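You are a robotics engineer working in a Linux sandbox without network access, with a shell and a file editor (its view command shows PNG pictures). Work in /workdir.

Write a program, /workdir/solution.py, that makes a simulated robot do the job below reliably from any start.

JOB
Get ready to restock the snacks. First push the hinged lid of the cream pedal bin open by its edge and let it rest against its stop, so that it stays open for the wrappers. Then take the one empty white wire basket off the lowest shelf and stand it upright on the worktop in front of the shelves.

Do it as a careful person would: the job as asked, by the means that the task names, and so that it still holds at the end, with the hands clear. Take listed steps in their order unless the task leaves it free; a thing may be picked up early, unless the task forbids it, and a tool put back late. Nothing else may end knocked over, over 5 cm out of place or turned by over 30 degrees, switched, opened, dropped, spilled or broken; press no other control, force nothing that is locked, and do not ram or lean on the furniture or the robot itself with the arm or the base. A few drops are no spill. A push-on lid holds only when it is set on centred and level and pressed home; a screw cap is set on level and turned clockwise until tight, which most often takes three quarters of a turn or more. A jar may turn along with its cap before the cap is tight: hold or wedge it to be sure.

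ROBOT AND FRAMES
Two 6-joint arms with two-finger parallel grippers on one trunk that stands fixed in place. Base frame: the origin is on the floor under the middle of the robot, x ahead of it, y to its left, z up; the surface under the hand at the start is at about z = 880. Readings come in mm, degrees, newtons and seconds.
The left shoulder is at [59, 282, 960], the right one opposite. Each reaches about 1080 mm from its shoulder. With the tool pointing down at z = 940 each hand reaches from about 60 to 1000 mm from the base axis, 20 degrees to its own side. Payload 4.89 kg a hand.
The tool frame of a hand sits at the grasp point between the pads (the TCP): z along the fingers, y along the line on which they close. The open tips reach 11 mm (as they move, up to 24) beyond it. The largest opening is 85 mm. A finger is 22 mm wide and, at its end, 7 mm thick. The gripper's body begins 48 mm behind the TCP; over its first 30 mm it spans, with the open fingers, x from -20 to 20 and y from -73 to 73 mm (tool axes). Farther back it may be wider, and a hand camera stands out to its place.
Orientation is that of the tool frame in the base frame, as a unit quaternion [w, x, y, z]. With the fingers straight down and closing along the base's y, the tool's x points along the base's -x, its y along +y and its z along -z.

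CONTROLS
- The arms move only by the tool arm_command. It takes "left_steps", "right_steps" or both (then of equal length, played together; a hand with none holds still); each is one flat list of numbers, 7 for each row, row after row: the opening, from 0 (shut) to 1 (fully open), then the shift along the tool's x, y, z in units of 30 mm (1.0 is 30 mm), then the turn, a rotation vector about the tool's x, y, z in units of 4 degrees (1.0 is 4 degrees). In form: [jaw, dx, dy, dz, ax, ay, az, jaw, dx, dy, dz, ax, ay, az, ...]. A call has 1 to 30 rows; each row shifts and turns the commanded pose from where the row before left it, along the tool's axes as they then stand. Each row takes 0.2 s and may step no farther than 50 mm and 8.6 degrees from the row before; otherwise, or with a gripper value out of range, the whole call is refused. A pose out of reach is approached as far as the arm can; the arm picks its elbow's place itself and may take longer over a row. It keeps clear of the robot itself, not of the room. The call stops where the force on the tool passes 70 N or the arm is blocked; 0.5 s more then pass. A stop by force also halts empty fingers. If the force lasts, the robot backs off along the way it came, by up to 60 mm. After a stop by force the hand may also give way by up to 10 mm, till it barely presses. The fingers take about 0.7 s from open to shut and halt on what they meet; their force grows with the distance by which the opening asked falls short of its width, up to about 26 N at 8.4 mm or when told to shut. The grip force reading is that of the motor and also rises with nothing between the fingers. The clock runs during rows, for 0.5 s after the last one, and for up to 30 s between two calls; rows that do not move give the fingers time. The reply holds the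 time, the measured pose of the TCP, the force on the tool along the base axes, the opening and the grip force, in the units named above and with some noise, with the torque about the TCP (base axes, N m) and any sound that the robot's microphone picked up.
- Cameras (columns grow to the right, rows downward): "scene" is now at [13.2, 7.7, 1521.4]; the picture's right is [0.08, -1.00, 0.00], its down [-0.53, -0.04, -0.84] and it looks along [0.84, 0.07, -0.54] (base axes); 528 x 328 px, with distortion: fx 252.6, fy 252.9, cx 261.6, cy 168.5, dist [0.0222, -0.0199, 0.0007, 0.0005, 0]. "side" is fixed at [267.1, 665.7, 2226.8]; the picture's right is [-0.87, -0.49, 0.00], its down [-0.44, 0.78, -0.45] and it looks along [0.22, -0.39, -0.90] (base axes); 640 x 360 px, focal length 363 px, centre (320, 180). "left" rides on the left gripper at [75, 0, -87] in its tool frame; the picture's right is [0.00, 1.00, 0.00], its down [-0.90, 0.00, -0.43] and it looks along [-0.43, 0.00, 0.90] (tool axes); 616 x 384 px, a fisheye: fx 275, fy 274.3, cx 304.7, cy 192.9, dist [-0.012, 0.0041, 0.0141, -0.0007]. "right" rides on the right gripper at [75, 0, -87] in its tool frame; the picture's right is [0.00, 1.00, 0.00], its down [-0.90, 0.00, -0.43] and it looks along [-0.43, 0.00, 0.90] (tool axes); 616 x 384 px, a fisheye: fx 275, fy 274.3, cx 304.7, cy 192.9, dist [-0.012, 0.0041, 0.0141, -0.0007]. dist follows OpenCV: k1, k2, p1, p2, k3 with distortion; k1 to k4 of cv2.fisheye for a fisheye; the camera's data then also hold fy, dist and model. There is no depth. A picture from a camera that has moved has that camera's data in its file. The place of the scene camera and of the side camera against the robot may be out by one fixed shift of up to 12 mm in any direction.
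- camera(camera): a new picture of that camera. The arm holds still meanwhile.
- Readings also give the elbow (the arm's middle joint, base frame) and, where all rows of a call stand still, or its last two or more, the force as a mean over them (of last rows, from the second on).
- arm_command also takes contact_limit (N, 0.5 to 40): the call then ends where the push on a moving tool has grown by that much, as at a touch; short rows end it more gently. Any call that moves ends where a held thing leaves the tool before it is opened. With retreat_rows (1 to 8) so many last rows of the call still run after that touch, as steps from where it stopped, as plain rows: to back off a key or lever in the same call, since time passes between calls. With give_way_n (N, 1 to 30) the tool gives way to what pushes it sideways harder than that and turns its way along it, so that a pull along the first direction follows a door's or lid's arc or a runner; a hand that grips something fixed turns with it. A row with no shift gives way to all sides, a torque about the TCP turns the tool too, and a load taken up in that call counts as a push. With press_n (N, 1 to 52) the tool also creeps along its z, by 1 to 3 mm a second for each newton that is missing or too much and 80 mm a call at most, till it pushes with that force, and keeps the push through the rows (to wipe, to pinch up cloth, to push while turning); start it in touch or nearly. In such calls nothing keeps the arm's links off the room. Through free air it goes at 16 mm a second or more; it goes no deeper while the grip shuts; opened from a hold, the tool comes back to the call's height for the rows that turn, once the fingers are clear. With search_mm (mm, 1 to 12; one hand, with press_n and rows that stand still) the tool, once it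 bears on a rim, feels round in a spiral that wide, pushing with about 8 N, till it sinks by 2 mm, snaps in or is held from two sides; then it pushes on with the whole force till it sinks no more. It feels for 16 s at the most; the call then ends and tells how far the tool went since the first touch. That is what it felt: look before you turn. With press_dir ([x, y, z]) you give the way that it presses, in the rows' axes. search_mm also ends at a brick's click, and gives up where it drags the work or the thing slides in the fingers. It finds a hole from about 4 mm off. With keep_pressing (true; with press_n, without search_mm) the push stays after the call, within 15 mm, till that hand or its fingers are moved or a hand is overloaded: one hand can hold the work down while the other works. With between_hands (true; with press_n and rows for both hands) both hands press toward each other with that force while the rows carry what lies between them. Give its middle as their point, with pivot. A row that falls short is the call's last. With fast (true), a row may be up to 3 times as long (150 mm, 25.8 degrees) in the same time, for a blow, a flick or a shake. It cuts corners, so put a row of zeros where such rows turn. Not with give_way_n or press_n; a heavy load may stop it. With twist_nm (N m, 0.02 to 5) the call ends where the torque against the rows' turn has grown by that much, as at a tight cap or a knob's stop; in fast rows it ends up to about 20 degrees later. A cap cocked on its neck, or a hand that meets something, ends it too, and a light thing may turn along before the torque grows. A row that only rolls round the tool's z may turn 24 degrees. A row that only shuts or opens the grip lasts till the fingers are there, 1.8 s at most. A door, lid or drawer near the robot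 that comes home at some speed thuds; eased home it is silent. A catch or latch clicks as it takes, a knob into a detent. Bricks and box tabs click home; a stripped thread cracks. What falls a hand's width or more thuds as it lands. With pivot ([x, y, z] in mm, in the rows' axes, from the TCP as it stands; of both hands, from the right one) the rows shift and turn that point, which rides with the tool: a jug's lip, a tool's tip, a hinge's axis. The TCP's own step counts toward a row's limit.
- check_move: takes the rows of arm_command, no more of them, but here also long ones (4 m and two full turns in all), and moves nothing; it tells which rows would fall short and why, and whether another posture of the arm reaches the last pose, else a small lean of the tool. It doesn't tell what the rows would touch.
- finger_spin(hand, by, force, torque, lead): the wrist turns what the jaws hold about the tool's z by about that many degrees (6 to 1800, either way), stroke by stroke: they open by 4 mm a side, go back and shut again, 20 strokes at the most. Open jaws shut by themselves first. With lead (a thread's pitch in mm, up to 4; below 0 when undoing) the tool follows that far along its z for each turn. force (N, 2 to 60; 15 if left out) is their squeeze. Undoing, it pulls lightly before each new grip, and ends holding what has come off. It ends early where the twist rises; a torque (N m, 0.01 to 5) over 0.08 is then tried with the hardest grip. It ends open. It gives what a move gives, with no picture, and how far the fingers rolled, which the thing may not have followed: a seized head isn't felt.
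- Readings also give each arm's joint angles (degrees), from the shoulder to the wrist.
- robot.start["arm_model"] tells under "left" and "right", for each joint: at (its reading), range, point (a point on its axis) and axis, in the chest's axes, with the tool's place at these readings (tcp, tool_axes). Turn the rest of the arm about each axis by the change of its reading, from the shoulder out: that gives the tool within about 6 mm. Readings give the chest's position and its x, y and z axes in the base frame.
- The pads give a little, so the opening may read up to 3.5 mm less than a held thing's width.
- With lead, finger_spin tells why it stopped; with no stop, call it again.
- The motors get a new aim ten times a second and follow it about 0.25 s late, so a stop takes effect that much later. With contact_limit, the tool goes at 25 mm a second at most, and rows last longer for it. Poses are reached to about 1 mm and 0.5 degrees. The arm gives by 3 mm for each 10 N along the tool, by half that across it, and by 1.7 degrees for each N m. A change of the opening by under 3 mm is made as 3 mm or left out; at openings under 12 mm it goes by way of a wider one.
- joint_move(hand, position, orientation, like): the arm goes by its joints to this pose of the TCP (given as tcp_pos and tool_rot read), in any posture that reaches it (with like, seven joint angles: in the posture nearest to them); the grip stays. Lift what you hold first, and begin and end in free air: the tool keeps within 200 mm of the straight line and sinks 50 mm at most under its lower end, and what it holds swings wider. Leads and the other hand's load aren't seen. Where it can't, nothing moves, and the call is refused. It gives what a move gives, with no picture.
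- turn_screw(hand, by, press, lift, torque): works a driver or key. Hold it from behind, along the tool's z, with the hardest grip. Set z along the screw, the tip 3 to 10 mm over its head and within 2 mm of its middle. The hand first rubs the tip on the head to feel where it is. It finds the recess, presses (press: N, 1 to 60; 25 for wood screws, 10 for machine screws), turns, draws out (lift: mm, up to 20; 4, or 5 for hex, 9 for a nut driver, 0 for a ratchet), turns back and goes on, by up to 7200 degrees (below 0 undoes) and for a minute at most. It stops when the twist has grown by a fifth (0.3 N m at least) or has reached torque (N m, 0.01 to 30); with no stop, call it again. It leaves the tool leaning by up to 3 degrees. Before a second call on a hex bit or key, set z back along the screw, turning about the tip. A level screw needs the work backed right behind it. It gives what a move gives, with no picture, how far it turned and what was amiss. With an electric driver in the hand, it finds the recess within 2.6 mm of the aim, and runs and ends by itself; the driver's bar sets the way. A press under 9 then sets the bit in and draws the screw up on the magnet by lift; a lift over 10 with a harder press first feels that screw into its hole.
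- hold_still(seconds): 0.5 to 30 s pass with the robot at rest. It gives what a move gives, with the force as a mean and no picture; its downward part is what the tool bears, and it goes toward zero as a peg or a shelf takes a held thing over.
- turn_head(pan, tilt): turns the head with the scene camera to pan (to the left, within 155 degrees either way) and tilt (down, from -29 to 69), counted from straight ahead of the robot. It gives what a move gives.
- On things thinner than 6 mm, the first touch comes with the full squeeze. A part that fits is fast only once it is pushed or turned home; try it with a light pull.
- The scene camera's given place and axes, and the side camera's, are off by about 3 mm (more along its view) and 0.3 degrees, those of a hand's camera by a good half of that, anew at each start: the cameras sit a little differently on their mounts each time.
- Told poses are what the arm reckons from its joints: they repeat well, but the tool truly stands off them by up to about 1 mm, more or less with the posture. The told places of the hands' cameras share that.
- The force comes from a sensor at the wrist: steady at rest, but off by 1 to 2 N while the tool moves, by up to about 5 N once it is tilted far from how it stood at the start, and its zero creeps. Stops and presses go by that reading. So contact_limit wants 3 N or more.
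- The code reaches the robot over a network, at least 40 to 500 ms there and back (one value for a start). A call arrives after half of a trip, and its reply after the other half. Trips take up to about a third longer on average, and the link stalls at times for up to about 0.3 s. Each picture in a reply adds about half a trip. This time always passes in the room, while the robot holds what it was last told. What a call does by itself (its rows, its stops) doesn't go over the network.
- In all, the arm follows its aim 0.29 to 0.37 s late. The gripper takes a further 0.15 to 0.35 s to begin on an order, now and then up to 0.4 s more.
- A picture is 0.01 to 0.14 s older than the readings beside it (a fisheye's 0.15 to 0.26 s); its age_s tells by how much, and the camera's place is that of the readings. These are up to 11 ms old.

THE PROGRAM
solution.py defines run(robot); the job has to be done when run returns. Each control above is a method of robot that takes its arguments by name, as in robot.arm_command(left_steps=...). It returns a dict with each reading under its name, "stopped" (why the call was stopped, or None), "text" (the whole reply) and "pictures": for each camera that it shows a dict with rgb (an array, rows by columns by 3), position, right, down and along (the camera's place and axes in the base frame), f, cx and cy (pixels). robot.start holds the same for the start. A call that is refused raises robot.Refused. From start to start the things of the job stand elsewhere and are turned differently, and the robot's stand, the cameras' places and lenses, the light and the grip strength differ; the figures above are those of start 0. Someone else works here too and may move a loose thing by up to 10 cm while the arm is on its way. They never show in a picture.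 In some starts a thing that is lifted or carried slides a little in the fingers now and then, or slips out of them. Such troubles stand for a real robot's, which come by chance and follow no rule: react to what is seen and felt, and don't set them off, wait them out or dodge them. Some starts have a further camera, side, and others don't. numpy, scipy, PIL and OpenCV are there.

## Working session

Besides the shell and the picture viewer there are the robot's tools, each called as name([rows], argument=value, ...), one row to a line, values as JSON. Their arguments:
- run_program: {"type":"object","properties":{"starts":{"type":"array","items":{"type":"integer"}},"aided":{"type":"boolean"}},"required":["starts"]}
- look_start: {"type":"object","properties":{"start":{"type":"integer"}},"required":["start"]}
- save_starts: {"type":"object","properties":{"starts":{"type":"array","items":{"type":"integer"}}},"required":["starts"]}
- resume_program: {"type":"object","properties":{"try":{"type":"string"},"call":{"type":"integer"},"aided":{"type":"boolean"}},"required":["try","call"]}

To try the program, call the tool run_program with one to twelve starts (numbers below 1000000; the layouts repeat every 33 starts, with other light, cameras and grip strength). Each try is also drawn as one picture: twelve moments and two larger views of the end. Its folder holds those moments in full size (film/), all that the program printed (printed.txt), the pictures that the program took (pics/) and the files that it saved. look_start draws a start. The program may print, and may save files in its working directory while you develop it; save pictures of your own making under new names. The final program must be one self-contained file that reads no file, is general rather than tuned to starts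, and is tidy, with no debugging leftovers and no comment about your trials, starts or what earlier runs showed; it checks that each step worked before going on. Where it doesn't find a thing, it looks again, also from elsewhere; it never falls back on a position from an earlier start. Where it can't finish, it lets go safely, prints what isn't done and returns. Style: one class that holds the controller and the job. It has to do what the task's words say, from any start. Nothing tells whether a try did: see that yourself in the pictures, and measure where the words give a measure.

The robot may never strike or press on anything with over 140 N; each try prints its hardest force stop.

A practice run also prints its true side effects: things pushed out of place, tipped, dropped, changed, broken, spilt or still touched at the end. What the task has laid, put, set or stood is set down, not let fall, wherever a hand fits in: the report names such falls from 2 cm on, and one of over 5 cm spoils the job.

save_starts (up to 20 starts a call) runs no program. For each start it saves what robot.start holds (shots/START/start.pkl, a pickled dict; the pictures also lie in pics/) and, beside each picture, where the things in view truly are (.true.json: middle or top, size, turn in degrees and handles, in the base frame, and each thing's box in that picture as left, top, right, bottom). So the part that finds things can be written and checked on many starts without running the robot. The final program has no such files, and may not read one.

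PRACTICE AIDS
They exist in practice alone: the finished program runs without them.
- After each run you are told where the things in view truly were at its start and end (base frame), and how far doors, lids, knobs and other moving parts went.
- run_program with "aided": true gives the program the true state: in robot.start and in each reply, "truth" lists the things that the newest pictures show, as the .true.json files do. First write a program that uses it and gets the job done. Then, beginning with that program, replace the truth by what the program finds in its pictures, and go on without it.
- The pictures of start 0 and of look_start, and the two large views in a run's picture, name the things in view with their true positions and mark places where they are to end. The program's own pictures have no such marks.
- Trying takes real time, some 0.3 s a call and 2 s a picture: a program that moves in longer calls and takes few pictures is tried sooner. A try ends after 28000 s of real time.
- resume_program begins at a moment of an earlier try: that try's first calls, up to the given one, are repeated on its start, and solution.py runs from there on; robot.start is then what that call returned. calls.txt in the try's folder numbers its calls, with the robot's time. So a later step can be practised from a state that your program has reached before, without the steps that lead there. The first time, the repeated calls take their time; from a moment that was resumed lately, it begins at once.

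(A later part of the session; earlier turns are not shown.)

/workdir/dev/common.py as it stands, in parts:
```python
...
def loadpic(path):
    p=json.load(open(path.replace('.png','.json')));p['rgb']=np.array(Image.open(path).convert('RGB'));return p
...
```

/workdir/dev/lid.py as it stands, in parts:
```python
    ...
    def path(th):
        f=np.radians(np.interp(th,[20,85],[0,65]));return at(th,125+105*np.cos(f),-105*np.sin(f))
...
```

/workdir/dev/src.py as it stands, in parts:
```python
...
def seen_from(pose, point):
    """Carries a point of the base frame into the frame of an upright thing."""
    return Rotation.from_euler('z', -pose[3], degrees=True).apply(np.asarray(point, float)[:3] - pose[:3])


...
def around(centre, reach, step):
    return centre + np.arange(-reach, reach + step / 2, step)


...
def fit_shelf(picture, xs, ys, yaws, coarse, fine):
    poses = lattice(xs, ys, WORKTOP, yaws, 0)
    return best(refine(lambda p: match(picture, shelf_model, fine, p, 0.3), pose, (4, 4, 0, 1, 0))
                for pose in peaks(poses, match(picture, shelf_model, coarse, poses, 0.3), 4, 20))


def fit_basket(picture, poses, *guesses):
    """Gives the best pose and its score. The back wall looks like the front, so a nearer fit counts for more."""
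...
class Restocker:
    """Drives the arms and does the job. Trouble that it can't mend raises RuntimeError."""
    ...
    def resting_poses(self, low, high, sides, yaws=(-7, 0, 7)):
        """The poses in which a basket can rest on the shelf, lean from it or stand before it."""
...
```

run_program(starts=[101,102,103,107,108,109,116,119,120,123,125,126])

```text
start 101: the program ran to its end; ended at 97 s after 30 calls; force stops 0; side effects: none; picture: runs/013_start101/film.png
truly, at the start (base frame, mm): pedal bin lid middle [610.0, 169.0, 1243.0], turned to -0.0 degrees (shut 0.0, open 94.0); fruit snack basket middle [948.0, -163.0, 993.0], turned -93.0 degrees; worktop in front of the shelves top [635.0, 50.0, 880.0], turned -90.0 degrees; jar lid middle [750.0, -380.0, 972.0], turned -80.0 degrees; pedal bin middle [610.0, 170.0, 1052.0], turned 0.0 degrees; popping corn jar middle [750.0, -380.0, 927.0], turned -80.0 degrees; pedal middle [610.0, 20.0, 919.0], turned to -0.0 degrees (shut 0.0, open 6.0)
truly, at the end (base frame, mm): pedal bin lid middle [610.0, 318.0, 1354.0], turned to 94.0 degrees (shut 0.0, open 94.0); fruit snack basket middle [722.0, -160.0, 955.0], turned -91.0 degrees; worktop in front of the shelves top [635.0, 50.0, 880.0], turned -90.0 degrees; pedal middle [610.0, 20.0, 919.0], turned to -0.0 degrees (shut 0.0, open 6.0); jar lid middle [750.0, -380.0, 972.0], turned -80.0 degrees; pedal bin middle [610.0, 170.0, 1052.0], turned 0.0 degrees; popping corn jar middle [750.0, -380.0, 927.0], turned -80.0 degrees; jar lid middle [899.0, 7.0, 1041.0], turned -85.0 degrees
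truly, parts that move: pedal bin lid turns from 0 (shut) to 94 (open) degrees: -0 at the start, -0 to 94 on the way, 94 at the end; pedal turns from 0 (shut) to 6 (open) degrees: -0 at the start, -0 to -0 on the way, -0 at the end; dial turns from 0 (shut) to 355 (open) degrees: 0 at the start, 0 to 0 on the way, 0 at the end; top right pantry counter drawer slides from 0 (shut) to 705 (open) mm: 0 at the start, 0 to 0 on the way, 0 at the end
Done: the bin's lid is open and the empty basket stands on the worktop.

start 102: the program ran to its end; ended at 106 s after 31 calls; force stops 0; side effects: none; picture: runs/013_start102/film.png
truly, at the start (base frame, mm): pedal bin lid middle [710.0, 219.0, 1243.0], turned to -0.0 degrees (shut 0.0, open 94.0); fruit snack basket middle [1069.0, -113.0, 995.0], turned -93.0 degrees; worktop in front of the shelves top [735.0, 100.0, 880.0], turned -90.0 degrees; pedal bin middle [710.0, 220.0, 1052.0], turned 0.0 degrees; pedal middle [710.0, 70.0, 919.0], turned to -0.0 degrees (shut 0.0, open 6.0); jar lid middle [850.0, -330.0, 972.0], turned -80.0 degrees
truly, at the end (base frame, mm): pedal bin lid middle [710.0, 368.0, 1354.0], turned to 94.0 degrees (shut 0.0, open 94.0); fruit snack basket middle [822.0, -110.0, 955.0], turned -91.0 degrees; worktop in front of the shelves top [735.0, 100.0, 880.0], turned -90.0 degrees; pedal middle [710.0, 70.0, 919.0], turned to -0.0 degrees (shut 0.0, open 6.0); jar lid middle [850.0, -330.0, 972.0], turned -80.0 degrees; pedal bin middle [710.0, 220.0, 1052.0], turned 0.0 degrees; popping corn jar middle [850.0, -330.0, 927.0], turned -80.0 degrees; jar lid middle [1024.0, 57.0, 1045.0], turned -87.0 degrees
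truly, parts that move: pedal bin lid turns from 0 (shut) to 94 (open) degrees: -0 at the start, -0 to 94 on the way, 94 at the end; pedal turns from 0 (shut) to 6 (open) degrees: -0 at the start, -0 to -0 on the way, -0 at the end; dial turns from 0 (shut) to 355 (open) degrees: 0 at the start, 0 to 0 on the way, 0 at the end; top right pantry counter drawer slides from 0 (shut) to 705 (open) mm: 0 at the start, 0 to 0 on the way, 0 at the end
Done: the bin's lid is open and the empty basket stands on the worktop.

start 103: the program ran to its end; ended at 92 s after 30 calls; force stops 0; side effects: none; picture: runs/013_start103/film.png
truly, at the start (base frame, mm): pedal bin lid middle [660.0, 169.0, 1243.0], turned to -0.0 degrees (shut 0.0, open 94.0); fruit snack basket middle [997.0, -163.0, 993.0], turned -93.0 degrees; worktop in front of the shelves top [685.0, 50.0, 880.0], turned -90.0 degrees; pedal bin middle [660.0, 170.0, 1052.0], turned 0.0 degrees; jar lid middle [800.0, -380.0, 972.0], turned -80.0 degrees; pedal middle [660.0, 20.0, 919.0], turned to -0.0 degrees (shut 0.0, open 6.0); popping corn jar middle [800.0, -380.0, 927.0], turned -80.0 degrees
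truly, at the end (base frame, mm): pedal bin lid middle [660.0, 318.0, 1354.0], turned to 94.0 degrees (shut 0.0, open 94.0); fruit snack basket middle [773.0, -162.0, 955.0], turned -92.0 degrees; worktop in front of the shelves top [685.0, 50.0, 880.0], turned -90.0 degrees; pedal middle [660.0, 20.0, 919.0], turned to -0.0 degrees (shut 0.0, open 6.0); jar lid middle [800.0, -380.0, 972.0], turned -80.0 degrees; pedal bin middle [660.0, 170.0, 1052.0], turned 0.0 degrees; popping corn jar middle [800.0, -380.0, 927.0], turned -80.0 degrees; jar lid middle [948.0, 7.0, 1041.0], turned -85.0 degrees
truly, parts that move: pedal bin lid turns from 0 (shut) to 94 (open) degrees: -0 at the start, -0 to 94 on the way, 94 at the end; pedal turns from 0 (shut) to 6 (open) degrees: -0 at the start, -0 to -0 on the way, -0 at the end; dial turns from 0 (shut) to 355 (open) degrees: 0 at the start, 0 to 0 on the way, 0 at the end; top right pantry counter drawer slides from 0 (shut) to 705 (open) mm: 0 at the start, 0 to 0 on the way, 0 at the end
Done: the bin's lid is open and the empty basket stands on the worktop.

start 107: the program ran to its end; ended at 119 s after 39 calls; force stops 0; side effects: none; picture: runs/013_start107/film.png
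truly, at the start (base frame, mm): pedal bin lid middle [610.0, 219.0, 1243.0], turned to -0.0 degrees (shut 0.0, open 94.0); fruit snack basket middle [959.0, -113.0, 995.0], turned -93.0 degrees; worktop in front of the shelves top [635.0, 100.0, 880.0], turned -90.0 degrees; jar lid middle [750.0, -330.0, 972.0], turned -80.0 degrees; pedal bin middle [610.0, 220.0, 1052.0], turned 0.0 degrees; popping corn jar middle [750.0, -330.0, 927.0], turned -80.0 degrees; pedal middle [610.0, 70.0, 919.0], turned to -0.0 degrees (shut 0.0, open 6.0)
truly, at the end (base frame, mm): pedal bin lid middle [610.0, 368.0, 1354.0], turned to 94.0 degrees (shut 0.0, open 94.0); fruit snack basket middle [722.0, -119.0, 955.0], turned -92.0 degrees; worktop in front of the shelves top [635.0, 100.0, 880.0], turned -90.0 degrees; pedal middle [610.0, 70.0, 919.0], turned to -0.0 degrees (shut 0.0, open 6.0); jar lid middle [750.0, -330.0, 972.0], turned -80.0 degrees; popping corn jar middle [750.0, -330.0, 927.0], turned -80.0 degrees; pedal bin middle [610.0, 220.0, 1052.0], turned 0.0 degrees; jar lid middle [910.0, 57.0, 1041.0], turned -86.0 degrees
truly, parts that move: pedal bin lid turns from 0 (shut) to 94 (open) degrees: -0 at the start, -0 to 94 on the way, 94 at the end; pedal turns from 0 (shut) to 6 (open) degrees: -0 at the start, -0 to -0 on the way, -0 at the end; dial turns from 0 (shut) to 355 (open) degrees: 0 at the start, 0 to 0 on the way, 0 at the end; top right pantry counter drawer slides from 0 (shut) to 705 (open) mm: 0 at the start, 0 to 0 on the way, 0 at the end
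Done: the bin's lid is open and the empty basket stands on the worktop.

start 108: the program ran to its end; ended at 91 s after 30 calls; force stops 0; side effects: none; picture: runs/013_start108/film.png
truly, at the start (base frame, mm): pedal bin lid middle [660.0, 169.0, 1243.0], turned to -0.0 degrees (shut 0.0, open 94.0); fruit snack basket middle [1014.0, -163.0, 995.0], turned -93.0 degrees; worktop in front of the shelves top [685.0, 50.0, 880.0], turned -90.0 degrees; pedal bin middle [660.0, 170.0, 1052.0], turned 0.0 degrees; jar lid middle [800.0, -380.0, 972.0], turned -80.0 degrees; pedal middle [660.0, 20.0, 919.0], turned to -0.0 degrees (shut 0.0, open 6.0); popping corn jar middle [800.0, -380.0, 927.0], turned -80.0 degrees
truly, at the end (base frame, mm): pedal bin lid middle [660.0, 318.0, 1354.0], turned to 94.0 degrees (shut 0.0, open 94.0); fruit snack basket middle [773.0, -162.0, 955.0], turned -92.0 degrees; worktop in front of the shelves top [685.0, 50.0, 880.0], turned -90.0 degrees; pedal middle [660.0, 20.0, 919.0], turned to -0.0 degrees (shut 0.0, open 6.0); jar lid middle [800.0, -380.0, 972.0], turned -80.0 degrees; pedal bin middle [660.0, 170.0, 1052.0], turned 0.0 degrees; popping corn jar middle [800.0, -380.0, 927.0], turned -80.0 degrees; jar lid middle [969.0, 7.0, 1045.0], turned -87.0 degrees
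truly, parts that move: pedal bin lid turns from 0 (shut) to 94 (open) degrees: -0 at the start, -0 to 94 on the way, 94 at the end; pedal turns from 0 (shut) to 6 (open) degrees: -0 at the start, -0 to -0 on the way, -0 at the end; dial turns from 0 (shut) to 355 (open) degrees: 0 at the start, 0 to 0 on the way, 0 at the end; top right pantry counter drawer slides from 0 (shut) to 705 (open) mm: 0 at the start, 0 to 0 on the way, 0 at the end
Done: the bin's lid is open and the empty basket stands on the worktop.

start 109: the program ran to its end; ended at 113 s after 35 calls; force stops 0; side effects: none; picture: runs/013_start109/film.png
truly, at the start (base frame, mm): pedal bin lid middle [660.0, 219.0, 1243.0], turned to -0.0 degrees (shut 0.0, open 94.0); fruit snack basket middle [1008.0, -113.0, 995.0], turned -93.0 degrees; pedal bin middle [660.0, 220.0, 1052.0], turned 0.0 degrees; jar lid middle [800.0, -330.0, 972.0], turned -80.0 degrees; pedal middle [660.0, 70.0, 919.0], turned to -0.0 degrees (shut 0.0, open 6.0); popping corn jar middle [800.0, -330.0, 927.0], turned -80.0 degrees
truly, at the end (base frame, mm): pedal bin lid middle [660.0, 368.0, 1354.0], turned to 94.0 degrees (shut 0.0, open 94.0); fruit snack basket middle [772.0, -116.0, 955.0], turned -92.0 degrees; worktop in front of the shelves top [685.0, 100.0, 880.0], turned -90.0 degrees; pedal middle [660.0, 70.0, 919.0], turned to -0.0 degrees (shut 0.0, open 6.0); jar lid middle [800.0, -330.0, 972.0], turned -80.0 degrees; popping corn jar middle [800.0, -330.0, 927.0], turned -80.0 degrees; pedal bin middle [660.0, 220.0, 1052.0], turned 0.0 degrees; jar lid middle [959.0, 57.0, 1041.0], turned -86.0 degrees
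truly, parts that move: pedal bin lid turns from 0 (shut) to 94 (open) degrees: -0 at the start, -0 to 94 on the way, 94 at the end; pedal turns from 0 (shut) to 6 (open) degrees: -0 at the start, -0 to -0 on the way, -0 at the end; dial turns from 0 (shut) to 355 (open) degrees: 0 at the start, 0 to 0 on the way, 0 at the end; top right pantry counter drawer slides from 0 (shut) to 705 (open) mm: 0 at the start, 0 to 0 on the way, 0 at the end
Done: the bin's lid is open and the empty basket stands on the worktop.

start 116: the program ran to its end; ended at 137 s after 42 calls; force stops 0; side effects: none; picture: runs/013_start116/film.png
truly, at the start (base frame, mm): pedal bin lid middle [660.0, 169.0, 1243.0], turned to -0.0 degrees (shut 0.0, open 94.0); fruit snack basket middle [1073.0, -163.0, 995.0], turned -93.0 degrees; worktop in front of the shelves top [685.0, 50.0, 880.0], turned -90.0 degrees; pedal bin middle [660.0, 170.0, 1052.0], turned 0.0 degrees; jar lid middle [800.0, -380.0, 972.0], turned -80.0 degrees; pedal middle [660.0, 20.0, 919.0], turned to -0.0 degrees (shut 0.0, open 6.0); popping corn jar middle [800.0, -380.0, 927.0], turned -80.0 degrees
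truly, at the end (base frame, mm): pedal bin lid middle [660.0, 318.0, 1354.0], turned to 94.0 degrees (shut 0.0, open 94.0); fruit snack basket middle [771.0, -168.0, 955.0], turned -92.0 degrees; worktop in front of the shelves top [685.0, 50.0, 880.0], turned -90.0 degrees; pedal middle [660.0, 20.0, 919.0], turned to -0.0 degrees (shut 0.0, open 6.0); jar lid middle [800.0, -380.0, 972.0], turned -80.0 degrees; popping corn jar middle [800.0, -380.0, 927.0], turned -80.0 degrees; pedal bin middle [660.0, 170.0, 1052.0], turned 0.0 degrees
truly, parts that move: pedal bin lid turns from 0 (shut) to 94 (open) degrees: -0 at the start, -0 to 94 on the way, 94 at the end; pedal turns from 0 (shut) to 6 (open) degrees: -0 at the start, -0 to -0 on the way, -0 at the end; dial turns from 0 (shut) to 355 (open) degrees: 0 at the start, 0 to 0 on the way, 0 at the end; top right pantry counter drawer slides from 0 (shut) to 705 (open) mm: 0 at the start, 0 to 0 on the way, 0 at the end
Done: the bin's lid is open and the empty basket stands on the worktop.

start 119: the program ran to its end; ended at 101 s after 31 calls; force stops 0; side effects: none; picture: runs/013_start119/film.png
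truly, at the start (base frame, mm): pedal bin lid middle [660.0, 269.0, 1243.0], turned to -0.0 degrees (shut 0.0, open 94.0); fruit snack basket middle [997.0, -63.0, 993.0], turned -93.0 degrees; pedal bin middle [660.0, 270.0, 1052.0], turned 0.0 degrees; pedal middle [660.0, 120.0, 919.0], turned to -0.0 degrees (shut 0.0, open 6.0); jar lid middle [800.0, -280.0, 972.0], turned -80.0 degrees; popping corn jar middle [800.0, -280.0, 927.0], turned -80.0 degrees; flour scoop middle [580.0, -550.0, 901.0], turned -70.0 degrees
truly, at the end (base frame, mm): pedal bin lid middle [660.0, 418.0, 1354.0], turned to 94.0 degrees (shut 0.0, open 94.0); fruit snack basket middle [774.0, -59.0, 955.0], turned -91.0 degrees; worktop in front of the shelves top [685.0, 150.0, 880.0], turned -90.0 degrees; pedal middle [660.0, 120.0, 919.0], turned to -0.0 degrees (shut 0.0, open 6.0); jar lid middle [800.0, -280.0, 972.0], turned -80.0 degrees; popping corn jar middle [800.0, -280.0, 927.0], turned -80.0 degrees; pedal bin middle [660.0, 270.0, 1052.0], turned 0.0 degrees; jar lid middle [948.0, 107.0, 1041.0], turned -85.0 degrees; almond butter jar middle [950.0, 107.0, 986.0], turned -85.0 degrees
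truly, parts that move: pedal bin lid turns from 0 (shut) to 94 (open) degrees: -0 at the start, -0 to 94 on the way, 94 at the end; pedal turns from 0 (shut) to 6 (open) degrees: -0 at the start, -0 to -0 on the way, -0 at the end; dial turns from 0 (shut) to 355 (open) degrees: 0 at the start, 0 to 0 on the way, 0 at the end; top right pantry counter drawer slides from 0 (shut) to 705 (open) mm: 0 at the start, 0 to 0 on the way, 0 at the end
Done: the bin's lid is open and the empty basket stands on the worktop.

start 120: the program ran to its end; ended at 101 s after 32 calls; force stops 0; side effects: none; picture: runs/013_start120/film.png
truly, at the start (base frame, mm): pedal bin lid middle [660.0, 119.0, 1243.0], turned to -0.0 degrees (shut 0.0, open 94.0); fruit snack basket middle [1089.0, -213.0, 995.0], turned -93.0 degrees; pedal bin middle [660.0, 120.0, 1052.0], turned 0.0 degrees; jar lid middle [800.0, -430.0, 972.0], turned -80.0 degrees; pedal middle [660.0, -30.0, 919.0], turned to -0.0 degrees (shut 0.0, open 6.0); kitchen scale tare button middle [764.0, 435.0, 899.0], slid to -0.0 (shut 0.0, open 2.0); popping corn jar middle [800.0, -430.0, 927.0], turned -80.0 degrees
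truly, at the end (base frame, mm): pedal bin lid middle [660.0, 268.0, 1354.0], turned to 94.0 degrees (shut 0.0, open 94.0); fruit snack basket middle [769.0, -209.0, 955.0], turned -92.0 degrees; worktop in front of the shelves top [685.0, 0.0, 880.0], turned -90.0 degrees; pedal middle [660.0, -30.0, 919.0], turned to -0.0 degrees (shut 0.0, open 6.0); jar lid middle [800.0, -430.0, 972.0], turned -80.0 degrees; pedal bin middle [660.0, 120.0, 1052.0], turned 0.0 degrees; popping corn jar middle [800.0, -430.0, 927.0], turned -80.0 degrees
truly, parts that move: pedal bin lid turns from 0 (shut) to 94 (open) degrees: -0 at the start, -0 to 94 on the way, 94 at the end; pedal turns from 0 (shut) to 6 (open) degrees: -0 at the start, -0 to -0 on the way, -0 at the end; kitchen scale tare button slides from 0 (shut) to 2 (open) mm: -0 at the start, -0 to -0 on the way, -0 at the end; dial turns from 0 (shut) to 355 (open) degrees: 0 at the start, 0 to 0 on the way, 0 at the end; top right pantry counter drawer slides from 0 (shut) to 705 (open) mm: 0 at the start, 0 to 0 on the way, 0 at the end
Done: the bin's lid is open and the empty basket stands on the worktop.

start 123: the program ran to its end; ended at 105 s after 31 calls; force stops 0; side effects: none; picture: runs/013_start123/film.png
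truly, at the start (base frame, mm): pedal bin lid middle [660.0, 219.0, 1243.0], turned to -0.0 degrees (shut 0.0, open 94.0); fruit snack basket middle [1004.0, -113.0, 993.0], turned -93.0 degrees; pedal bin middle [660.0, 220.0, 1052.0], turned 0.0 degrees; jar lid middle [800.0, -330.0, 972.0], turned -80.0 degrees; pedal middle [660.0, 70.0, 919.0], turned to -0.0 degrees (shut 0.0, open 6.0); popping corn jar middle [800.0, -330.0, 927.0], turned -80.0 degrees
truly, at the end (base frame, mm): pedal bin lid middle [660.0, 368.0, 1354.0], turned to 94.0 degrees (shut 0.0, open 94.0); fruit snack basket middle [772.0, -109.0, 955.0], turned -91.0 degrees; worktop in front of the shelves top [685.0, 100.0, 880.0], turned -90.0 degrees; pedal middle [660.0, 70.0, 919.0], turned to -0.0 degrees (shut 0.0, open 6.0); jar lid middle [800.0, -330.0, 972.0], turned -80.0 degrees; pedal bin middle [660.0, 220.0, 1052.0], turned 0.0 degrees; popping corn jar middle [800.0, -330.0, 927.0], turned -80.0 degrees; jar lid middle [956.0, 57.0, 1041.0], turned -85.0 degrees
truly, parts that move: pedal bin lid turns from 0 (shut) to 94 (open) degrees: -0 at the start, -0 to 94 on the way, 94 at the end; pedal turns from 0 (shut) to 6 (open) degrees: -0 at the start, -0 to -0 on the way, -0 at the end; dial turns from 0 (shut) to 355 (open) degrees: 0 at the start, 0 to 0 on the way, 0 at the end; top right pantry counter drawer slides from 0 (shut) to 705 (open) mm: 0 at the start, 0 to 0 on the way, 0 at the end
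Done: the bin's lid is open and the empty basket stands on the worktop.

start 125: the program ran to its end; ended at 92 s after 32 calls; force stops 0; side effects: none; picture: runs/013_start125/film.png
truly, at the start (base frame, mm): pedal bin lid middle [610.0, 219.0, 1243.0], turned to -0.0 degrees (shut 0.0, open 94.0); fruit snack basket middle [996.0, -117.0, 995.0], turned 90.0 degrees; worktop in front of the shelves top [635.0, 100.0, 880.0], turned -90.0 degrees; jar lid middle [750.0, -330.0, 972.0], turned -80.0 degrees; pedal bin middle [610.0, 220.0, 1052.0], turned 0.0 degrees; popping corn jar middle [750.0, -330.0, 927.0], turned -80.0 degrees; pedal middle [610.0, 70.0, 919.0], turned to -0.0 degrees (shut 0.0, open 6.0)
truly, at the end (base frame, mm): pedal bin lid middle [610.0, 368.0, 1354.0], turned to 94.0 degrees (shut 0.0, open 94.0); fruit snack basket middle [722.0, -112.0, 955.0], turned 90.0 degrees; worktop in front of the shelves top [635.0, 100.0, 880.0], turned -90.0 degrees; pedal middle [610.0, 70.0, 919.0], turned to -0.0 degrees (shut 0.0, open 6.0); jar lid middle [750.0, -330.0, 972.0], turned -80.0 degrees; popping corn jar middle [750.0, -330.0, 927.0], turned -80.0 degrees; pedal bin middle [610.0, 220.0, 1052.0], turned 0.0 degrees
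truly, parts that move: pedal bin lid turns from 0 (shut) to 94 (open) degrees: -0 at the start, -0 to 94 on the way, 94 at the end; pedal turns from 0 (shut) to 6 (open) degrees: -0 at the start, -0 to -0 on the way, -0 at the end; dial turns from 0 (shut) to 355 (open) degrees: 0 at the start, 0 to 0 on the way, 0 at the end; top right pantry counter drawer slides from 0 (shut) to 705 (open) mm: 0 at the start, 0 to 0 on the way, 0 at the end
Done: the bin's lid is open and the empty basket stands on the worktop.

start 126: the program ran to its end; ended at 116 s after 35 calls; force stops 0; side effects: none; picture: runs/013_start126/film.png
truly, at the start (base frame, mm): pedal bin lid middle [660.0, 219.0, 1243.0], turned to -0.0 degrees (shut 0.0, open 94.0); fruit snack basket middle [1075.0, -113.0, 995.0], turned -93.0 degrees; pedal bin middle [660.0, 220.0, 1052.0], turned 0.0 degrees; jar lid middle [800.0, -330.0, 972.0], turned -80.0 degrees; pedal middle [660.0, 70.0, 919.0], turned to -0.0 degrees (shut 0.0, open 6.0); popping corn jar middle [800.0, -330.0, 927.0], turned -80.0 degrees
truly, at the end (base frame, mm): pedal bin lid middle [660.0, 368.0, 1354.0], turned to 94.0 degrees (shut 0.0, open 94.0); fruit snack basket middle [772.0, -121.0, 955.0], turned -92.0 degrees; worktop in front of the shelves top [685.0, 100.0, 880.0], turned -90.0 degrees; pedal middle [660.0, 70.0, 919.0], turned to -0.0 degrees (shut 0.0, open 6.0); jar lid middle [800.0, -330.0, 972.0], turned -80.0 degrees; popping corn jar middle [800.0, -330.0, 927.0], turned -80.0 degrees; pedal bin middle [660.0, 220.0, 1052.0], turned 0.0 degrees
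truly, parts that move: pedal bin lid turns from 0 (shut) to 94 (open) degrees: -0 at the start, -0 to 94 on the way, 94 at the end; pedal turns from 0 (shut) to 6 (open) degrees: -0 at the start, -0 to -0 on the way, -0 at the end; dial turns from 0 (shut) to 355 (open) degrees: 0 at the start, 0 to 0 on the way, 0 at the end; top right pantry counter drawer slides from 0 (shut) to 705 (open) mm: 0 at the start, 0 to 0 on the way, 0 at the end
Done: the bin's lid is open and the empty basket stands on the worktop.
```

```bash
cd /workdir/runs; ls 013_start116 013_start116/pics | head -50; cut -c1-200 013_start116/calls.txt; echo; cut -c1-200 013_start107/calls.txt
```

```text
013_start116:
calls.txt
film
film.png
pics
printed.txt
solution.py

013_start116/pics:
000_left.json
000_left.png
000_right.json
000_right.png
000_scene.json
000_scene.png
000_side.json
000_side.png
002_scene.json
002_scene.png
004_right.json
004_right.png
007_right.json
007_right.png
011_right.json
011_right.png
019_right.json
019_right.png
023_right.json
023_right.png
026_right.json
026_right.png
029_right.json
029_right.png
036_right.json
036_right.png
039_right.json
039_right.png
042_right.json
042_right.png
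046_right.json
046_right.png
057_right.json
057_right.png
1 3.0 s arm_command
2 3.1 s camera
3 7.9 s arm_command
4 8.1 s camera
5 10.0 s arm_command
6 10.2 s camera
7 13.5 s arm_command
8 17.2 s arm_command
9 17.4 s camera
10 18.8 s arm_command
11 37.6 s arm_command
12 40.3 s arm_command
13 41.8 s arm_command
14 44.0 s arm_command
15 44.1 s camera
16 48.1 s arm_command
17 49.9 s arm_command
18 50.1 s camera
19 55.8 s arm_command
20 56.0 s camera
21 61.6 s arm_command
22 61.8 s camera
23 67.4 s arm_command
24 70.0 s arm_command
25 72.5 s arm_command
26 75.1 s arm_command
27 75.3 s camera
28 82.5 s arm_command
29 82.6 s camera
30 91.6 s arm_command
31 91.7 s camera
32 97.2 s arm_command
33 99.7 s arm_command
34 99.8 s camera
35 112.9 s arm_command
36 117.1 s arm_command
37 123.2 s arm_command
38 129.5 s arm_command
39 132.9 s arm_command
40 134.8 s arm_command
41 136.4 s arm_command
42 136.6 s camera

1 2.4 s arm_command
2 2.5 s camera
3 7.0 s arm_command
4 7.1 s camera
5 9.0 s arm_command
6 9.2 s camera
7 12.4 s arm_command
8 16.1 s arm_command
9 16.2 s camera
10 17.7 s arm_command
11 37.0 s arm_command
12 38.4 s arm_command
13 40.8 s arm_command
14 41.0 s camera
15 45.0 s arm_command
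16 46.8 s arm_command
17 47.0 s camera
18 51.5 s arm_command
19 51.7 s camera
20 57.7 s arm_command
21 60.3 s arm_command
22 62.1 s arm_command
23 64.5 s arm_command
24 64.7 s camera
25 72.0 s arm_command
26 72.2 s camera
27 77.5 s arm_command
28 77.6 s camera
29 83.3 s arm_command
30 85.9 s arm_command
31 86.1 s camera
32 95.3 s arm_command
33 99.7 s arm_command
34 105.8 s arm_command
35 112.0 s arm_command
36 115.4 s arm_command
37 117.2 s arm_command
38 118.8 s arm_command
39 119.0 s camera
```

View /workdir/runs/013_start116/film.png

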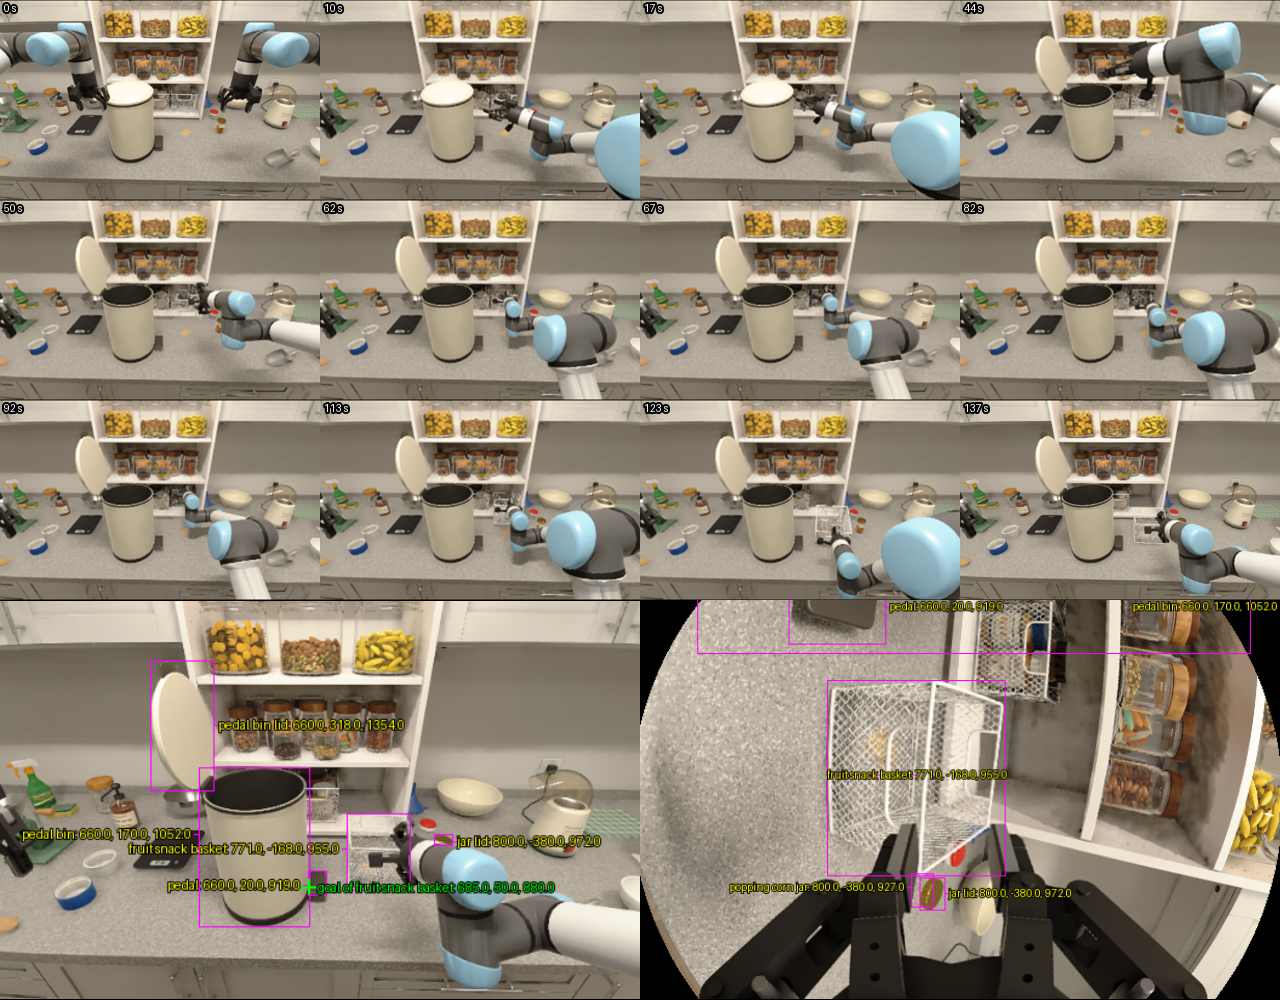

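```bash
cd /workdir/dev; cat > t23.py <<'E'
from common import loadpic,glob,grid
from src import *
import sys,os
np.set_printoptions(precision=1,suppress=True,linewidth=200)
class F: start={}
for d in sys.argv[1:]:
    fs=[f for f in sorted(glob.glob(f'../runs/{d}/pics/*_right.png')) if not os.path.basename(f).startswith('000')]
    sc=loadpic(sorted(glob.glob(f'../runs/{d}/pics/*_scene.png'))[1])
    r=Restocker(F);r.shelf,_=fit_shelf(sc,np.arange(680,1200,12),np.arange(-400,450,14),around(0,10,5),9,5)
    print(d,r.shelf)
    for f in fs[4:]:
        p=loadpic(f)
        b,s=fit_basket(p,r.resting_poses(-1e9,1e9,around(-210,40,8)))
        print('  ',os.path.basename(f),'cam',seen_from(r.shelf,p['position']),'basket',b,round(s,2))
E
timeout 560 python3 t23.py 013_start107 013_start116 013_start109 013_start126
```

```text
013_start107 [881.   89.  880.    0.8   0. ]
   021_right.png cam [-361.  -167.9  353.3] basket [ 871.2 -106.3 1066.5   -2.8   -0.5] 0.76
   024_right.png cam [-168.7 -114.   216.1] basket [ 869.5 -107.9 1068.8   -2.5   -0.2] 0.74
   031_right.png cam [-459.2 -122.4  282.5] basket [ 923.7 -119.7 1065.5   -1.    -0.2] 0.64
   034_right.png cam [-165.5 -127.2  215.1] basket [ 920.6 -121.1 1067.5   -1.5   -0.2] 0.76
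   037_right.png cam [-113.6 -130.7  217.1] basket [ 918.7 -120.3 1068.5   -2.    -0.2] 0.69
   041_right.png cam [ -46.5 -130.8  212. ] basket [ 919.7 -119.5 1068.5   -2.8   -0.5] 0.5
   053_right.png cam [-459.9 -131.   280.9] basket [ 632.8 -113.9 1027.5   -1.8    0. ] 0.66
013_start116 [931.   48.  880.   -0.5   0. ]
   023_right.png cam [-360.7 -169.6  353.7] basket [ 987.7 -157.2 1063.    -3.5    0. ] 0.69
   026_right.png cam [-162.1 -128.7  212.4] basket [ 987.9 -159.6 1066.    -2.     0. ] 0.71
   029_right.png cam [ -93.9 -131.4  215. ] basket [ 987.2 -159.7 1066.2   -3.5   -0.2] 0.67
   036_right.png cam [-456.  -145.8  281.3] basket [1072.3 -168.  1062.5   -5.    -0.2] 0.55
   039_right.png cam [-162.  -139.9  212.2] basket [1068.7 -168.6 1065.2   -1.2    0. ] 0.73
   042_right.png cam [ -14.6 -138.9  214.8] basket [1063.9 -167.4 1067.    -2.5    0. ] 0.68
   046_right.png cam [  51.5 -139.   212.1] basket [1063.7 -168.2 1066.2   -3.     0.2] 0.44
   057_right.png cam [-456.  -151.8  282.1] basket [ 683.7 -162.8 1025.    -2.2    0. ] 0.66
013_start109 [924.   96.  880.    0.5   0. ]
   023_right.png cam [-361.2 -168.7  354.1] basket [ 920.3 -109.1 1064.2   -2.5   -0.2] 0.74
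   025_right.png cam [-163.7 -128.4  214.3] basket [ 980.3 -113.5 1065.    -3.8    0. ] 0.71
   029_right.png cam [ -98.8 -133.3  213.7] basket [1009.1 -114.6 1064.8   -2.8    0.5] 0.69
   031_right.png cam [ -69.2 -134.5  214.2] basket [1008.8 -114.3 1066.5   -2.8    0. ] 0.65
   036_right.png cam [   0.6 -135.1  211.5] basket [1008.3 -114.9 1064.8   -3.     0.2] 0.46
   048_right.png cam [-453.2 -145.6  281.9] basket [ 682.3 -113.9 1025.5   -1.8   -0.2] 0.65
013_start126 [919.   98.  880.    0.2   0. ]
   024_right.png cam [-360.7 -168.9  353.2] basket [ 983.4 -105.8 1067.2   -2.8    1.2] 0.63
   027_right.png cam [-152.  -128.6  215.6] basket [ 986.1 -107.7 1068.2   -1.8   -0.2] 0.71
   030_right.png cam [ -87.7 -129.5  217.1] basket [ 942.3 -117.6 1069.2   -3.2   -0.2] 0.62
   033_right.png cam [-131.5 -140.9  219.6] basket [ 943.  -116.9 1069.5   -3.2   -0.5] 0.72
   037_right.png cam [ -60.  -139.8  213.1] basket [ 944.  -115.9 1070.2   -2.5   -0.8] 0.47
   049_right.png cam [-447.1 -152.5  281.9] basket [ 682.2 -116.5 1028.2   -1.2    0. ] 0.63
```

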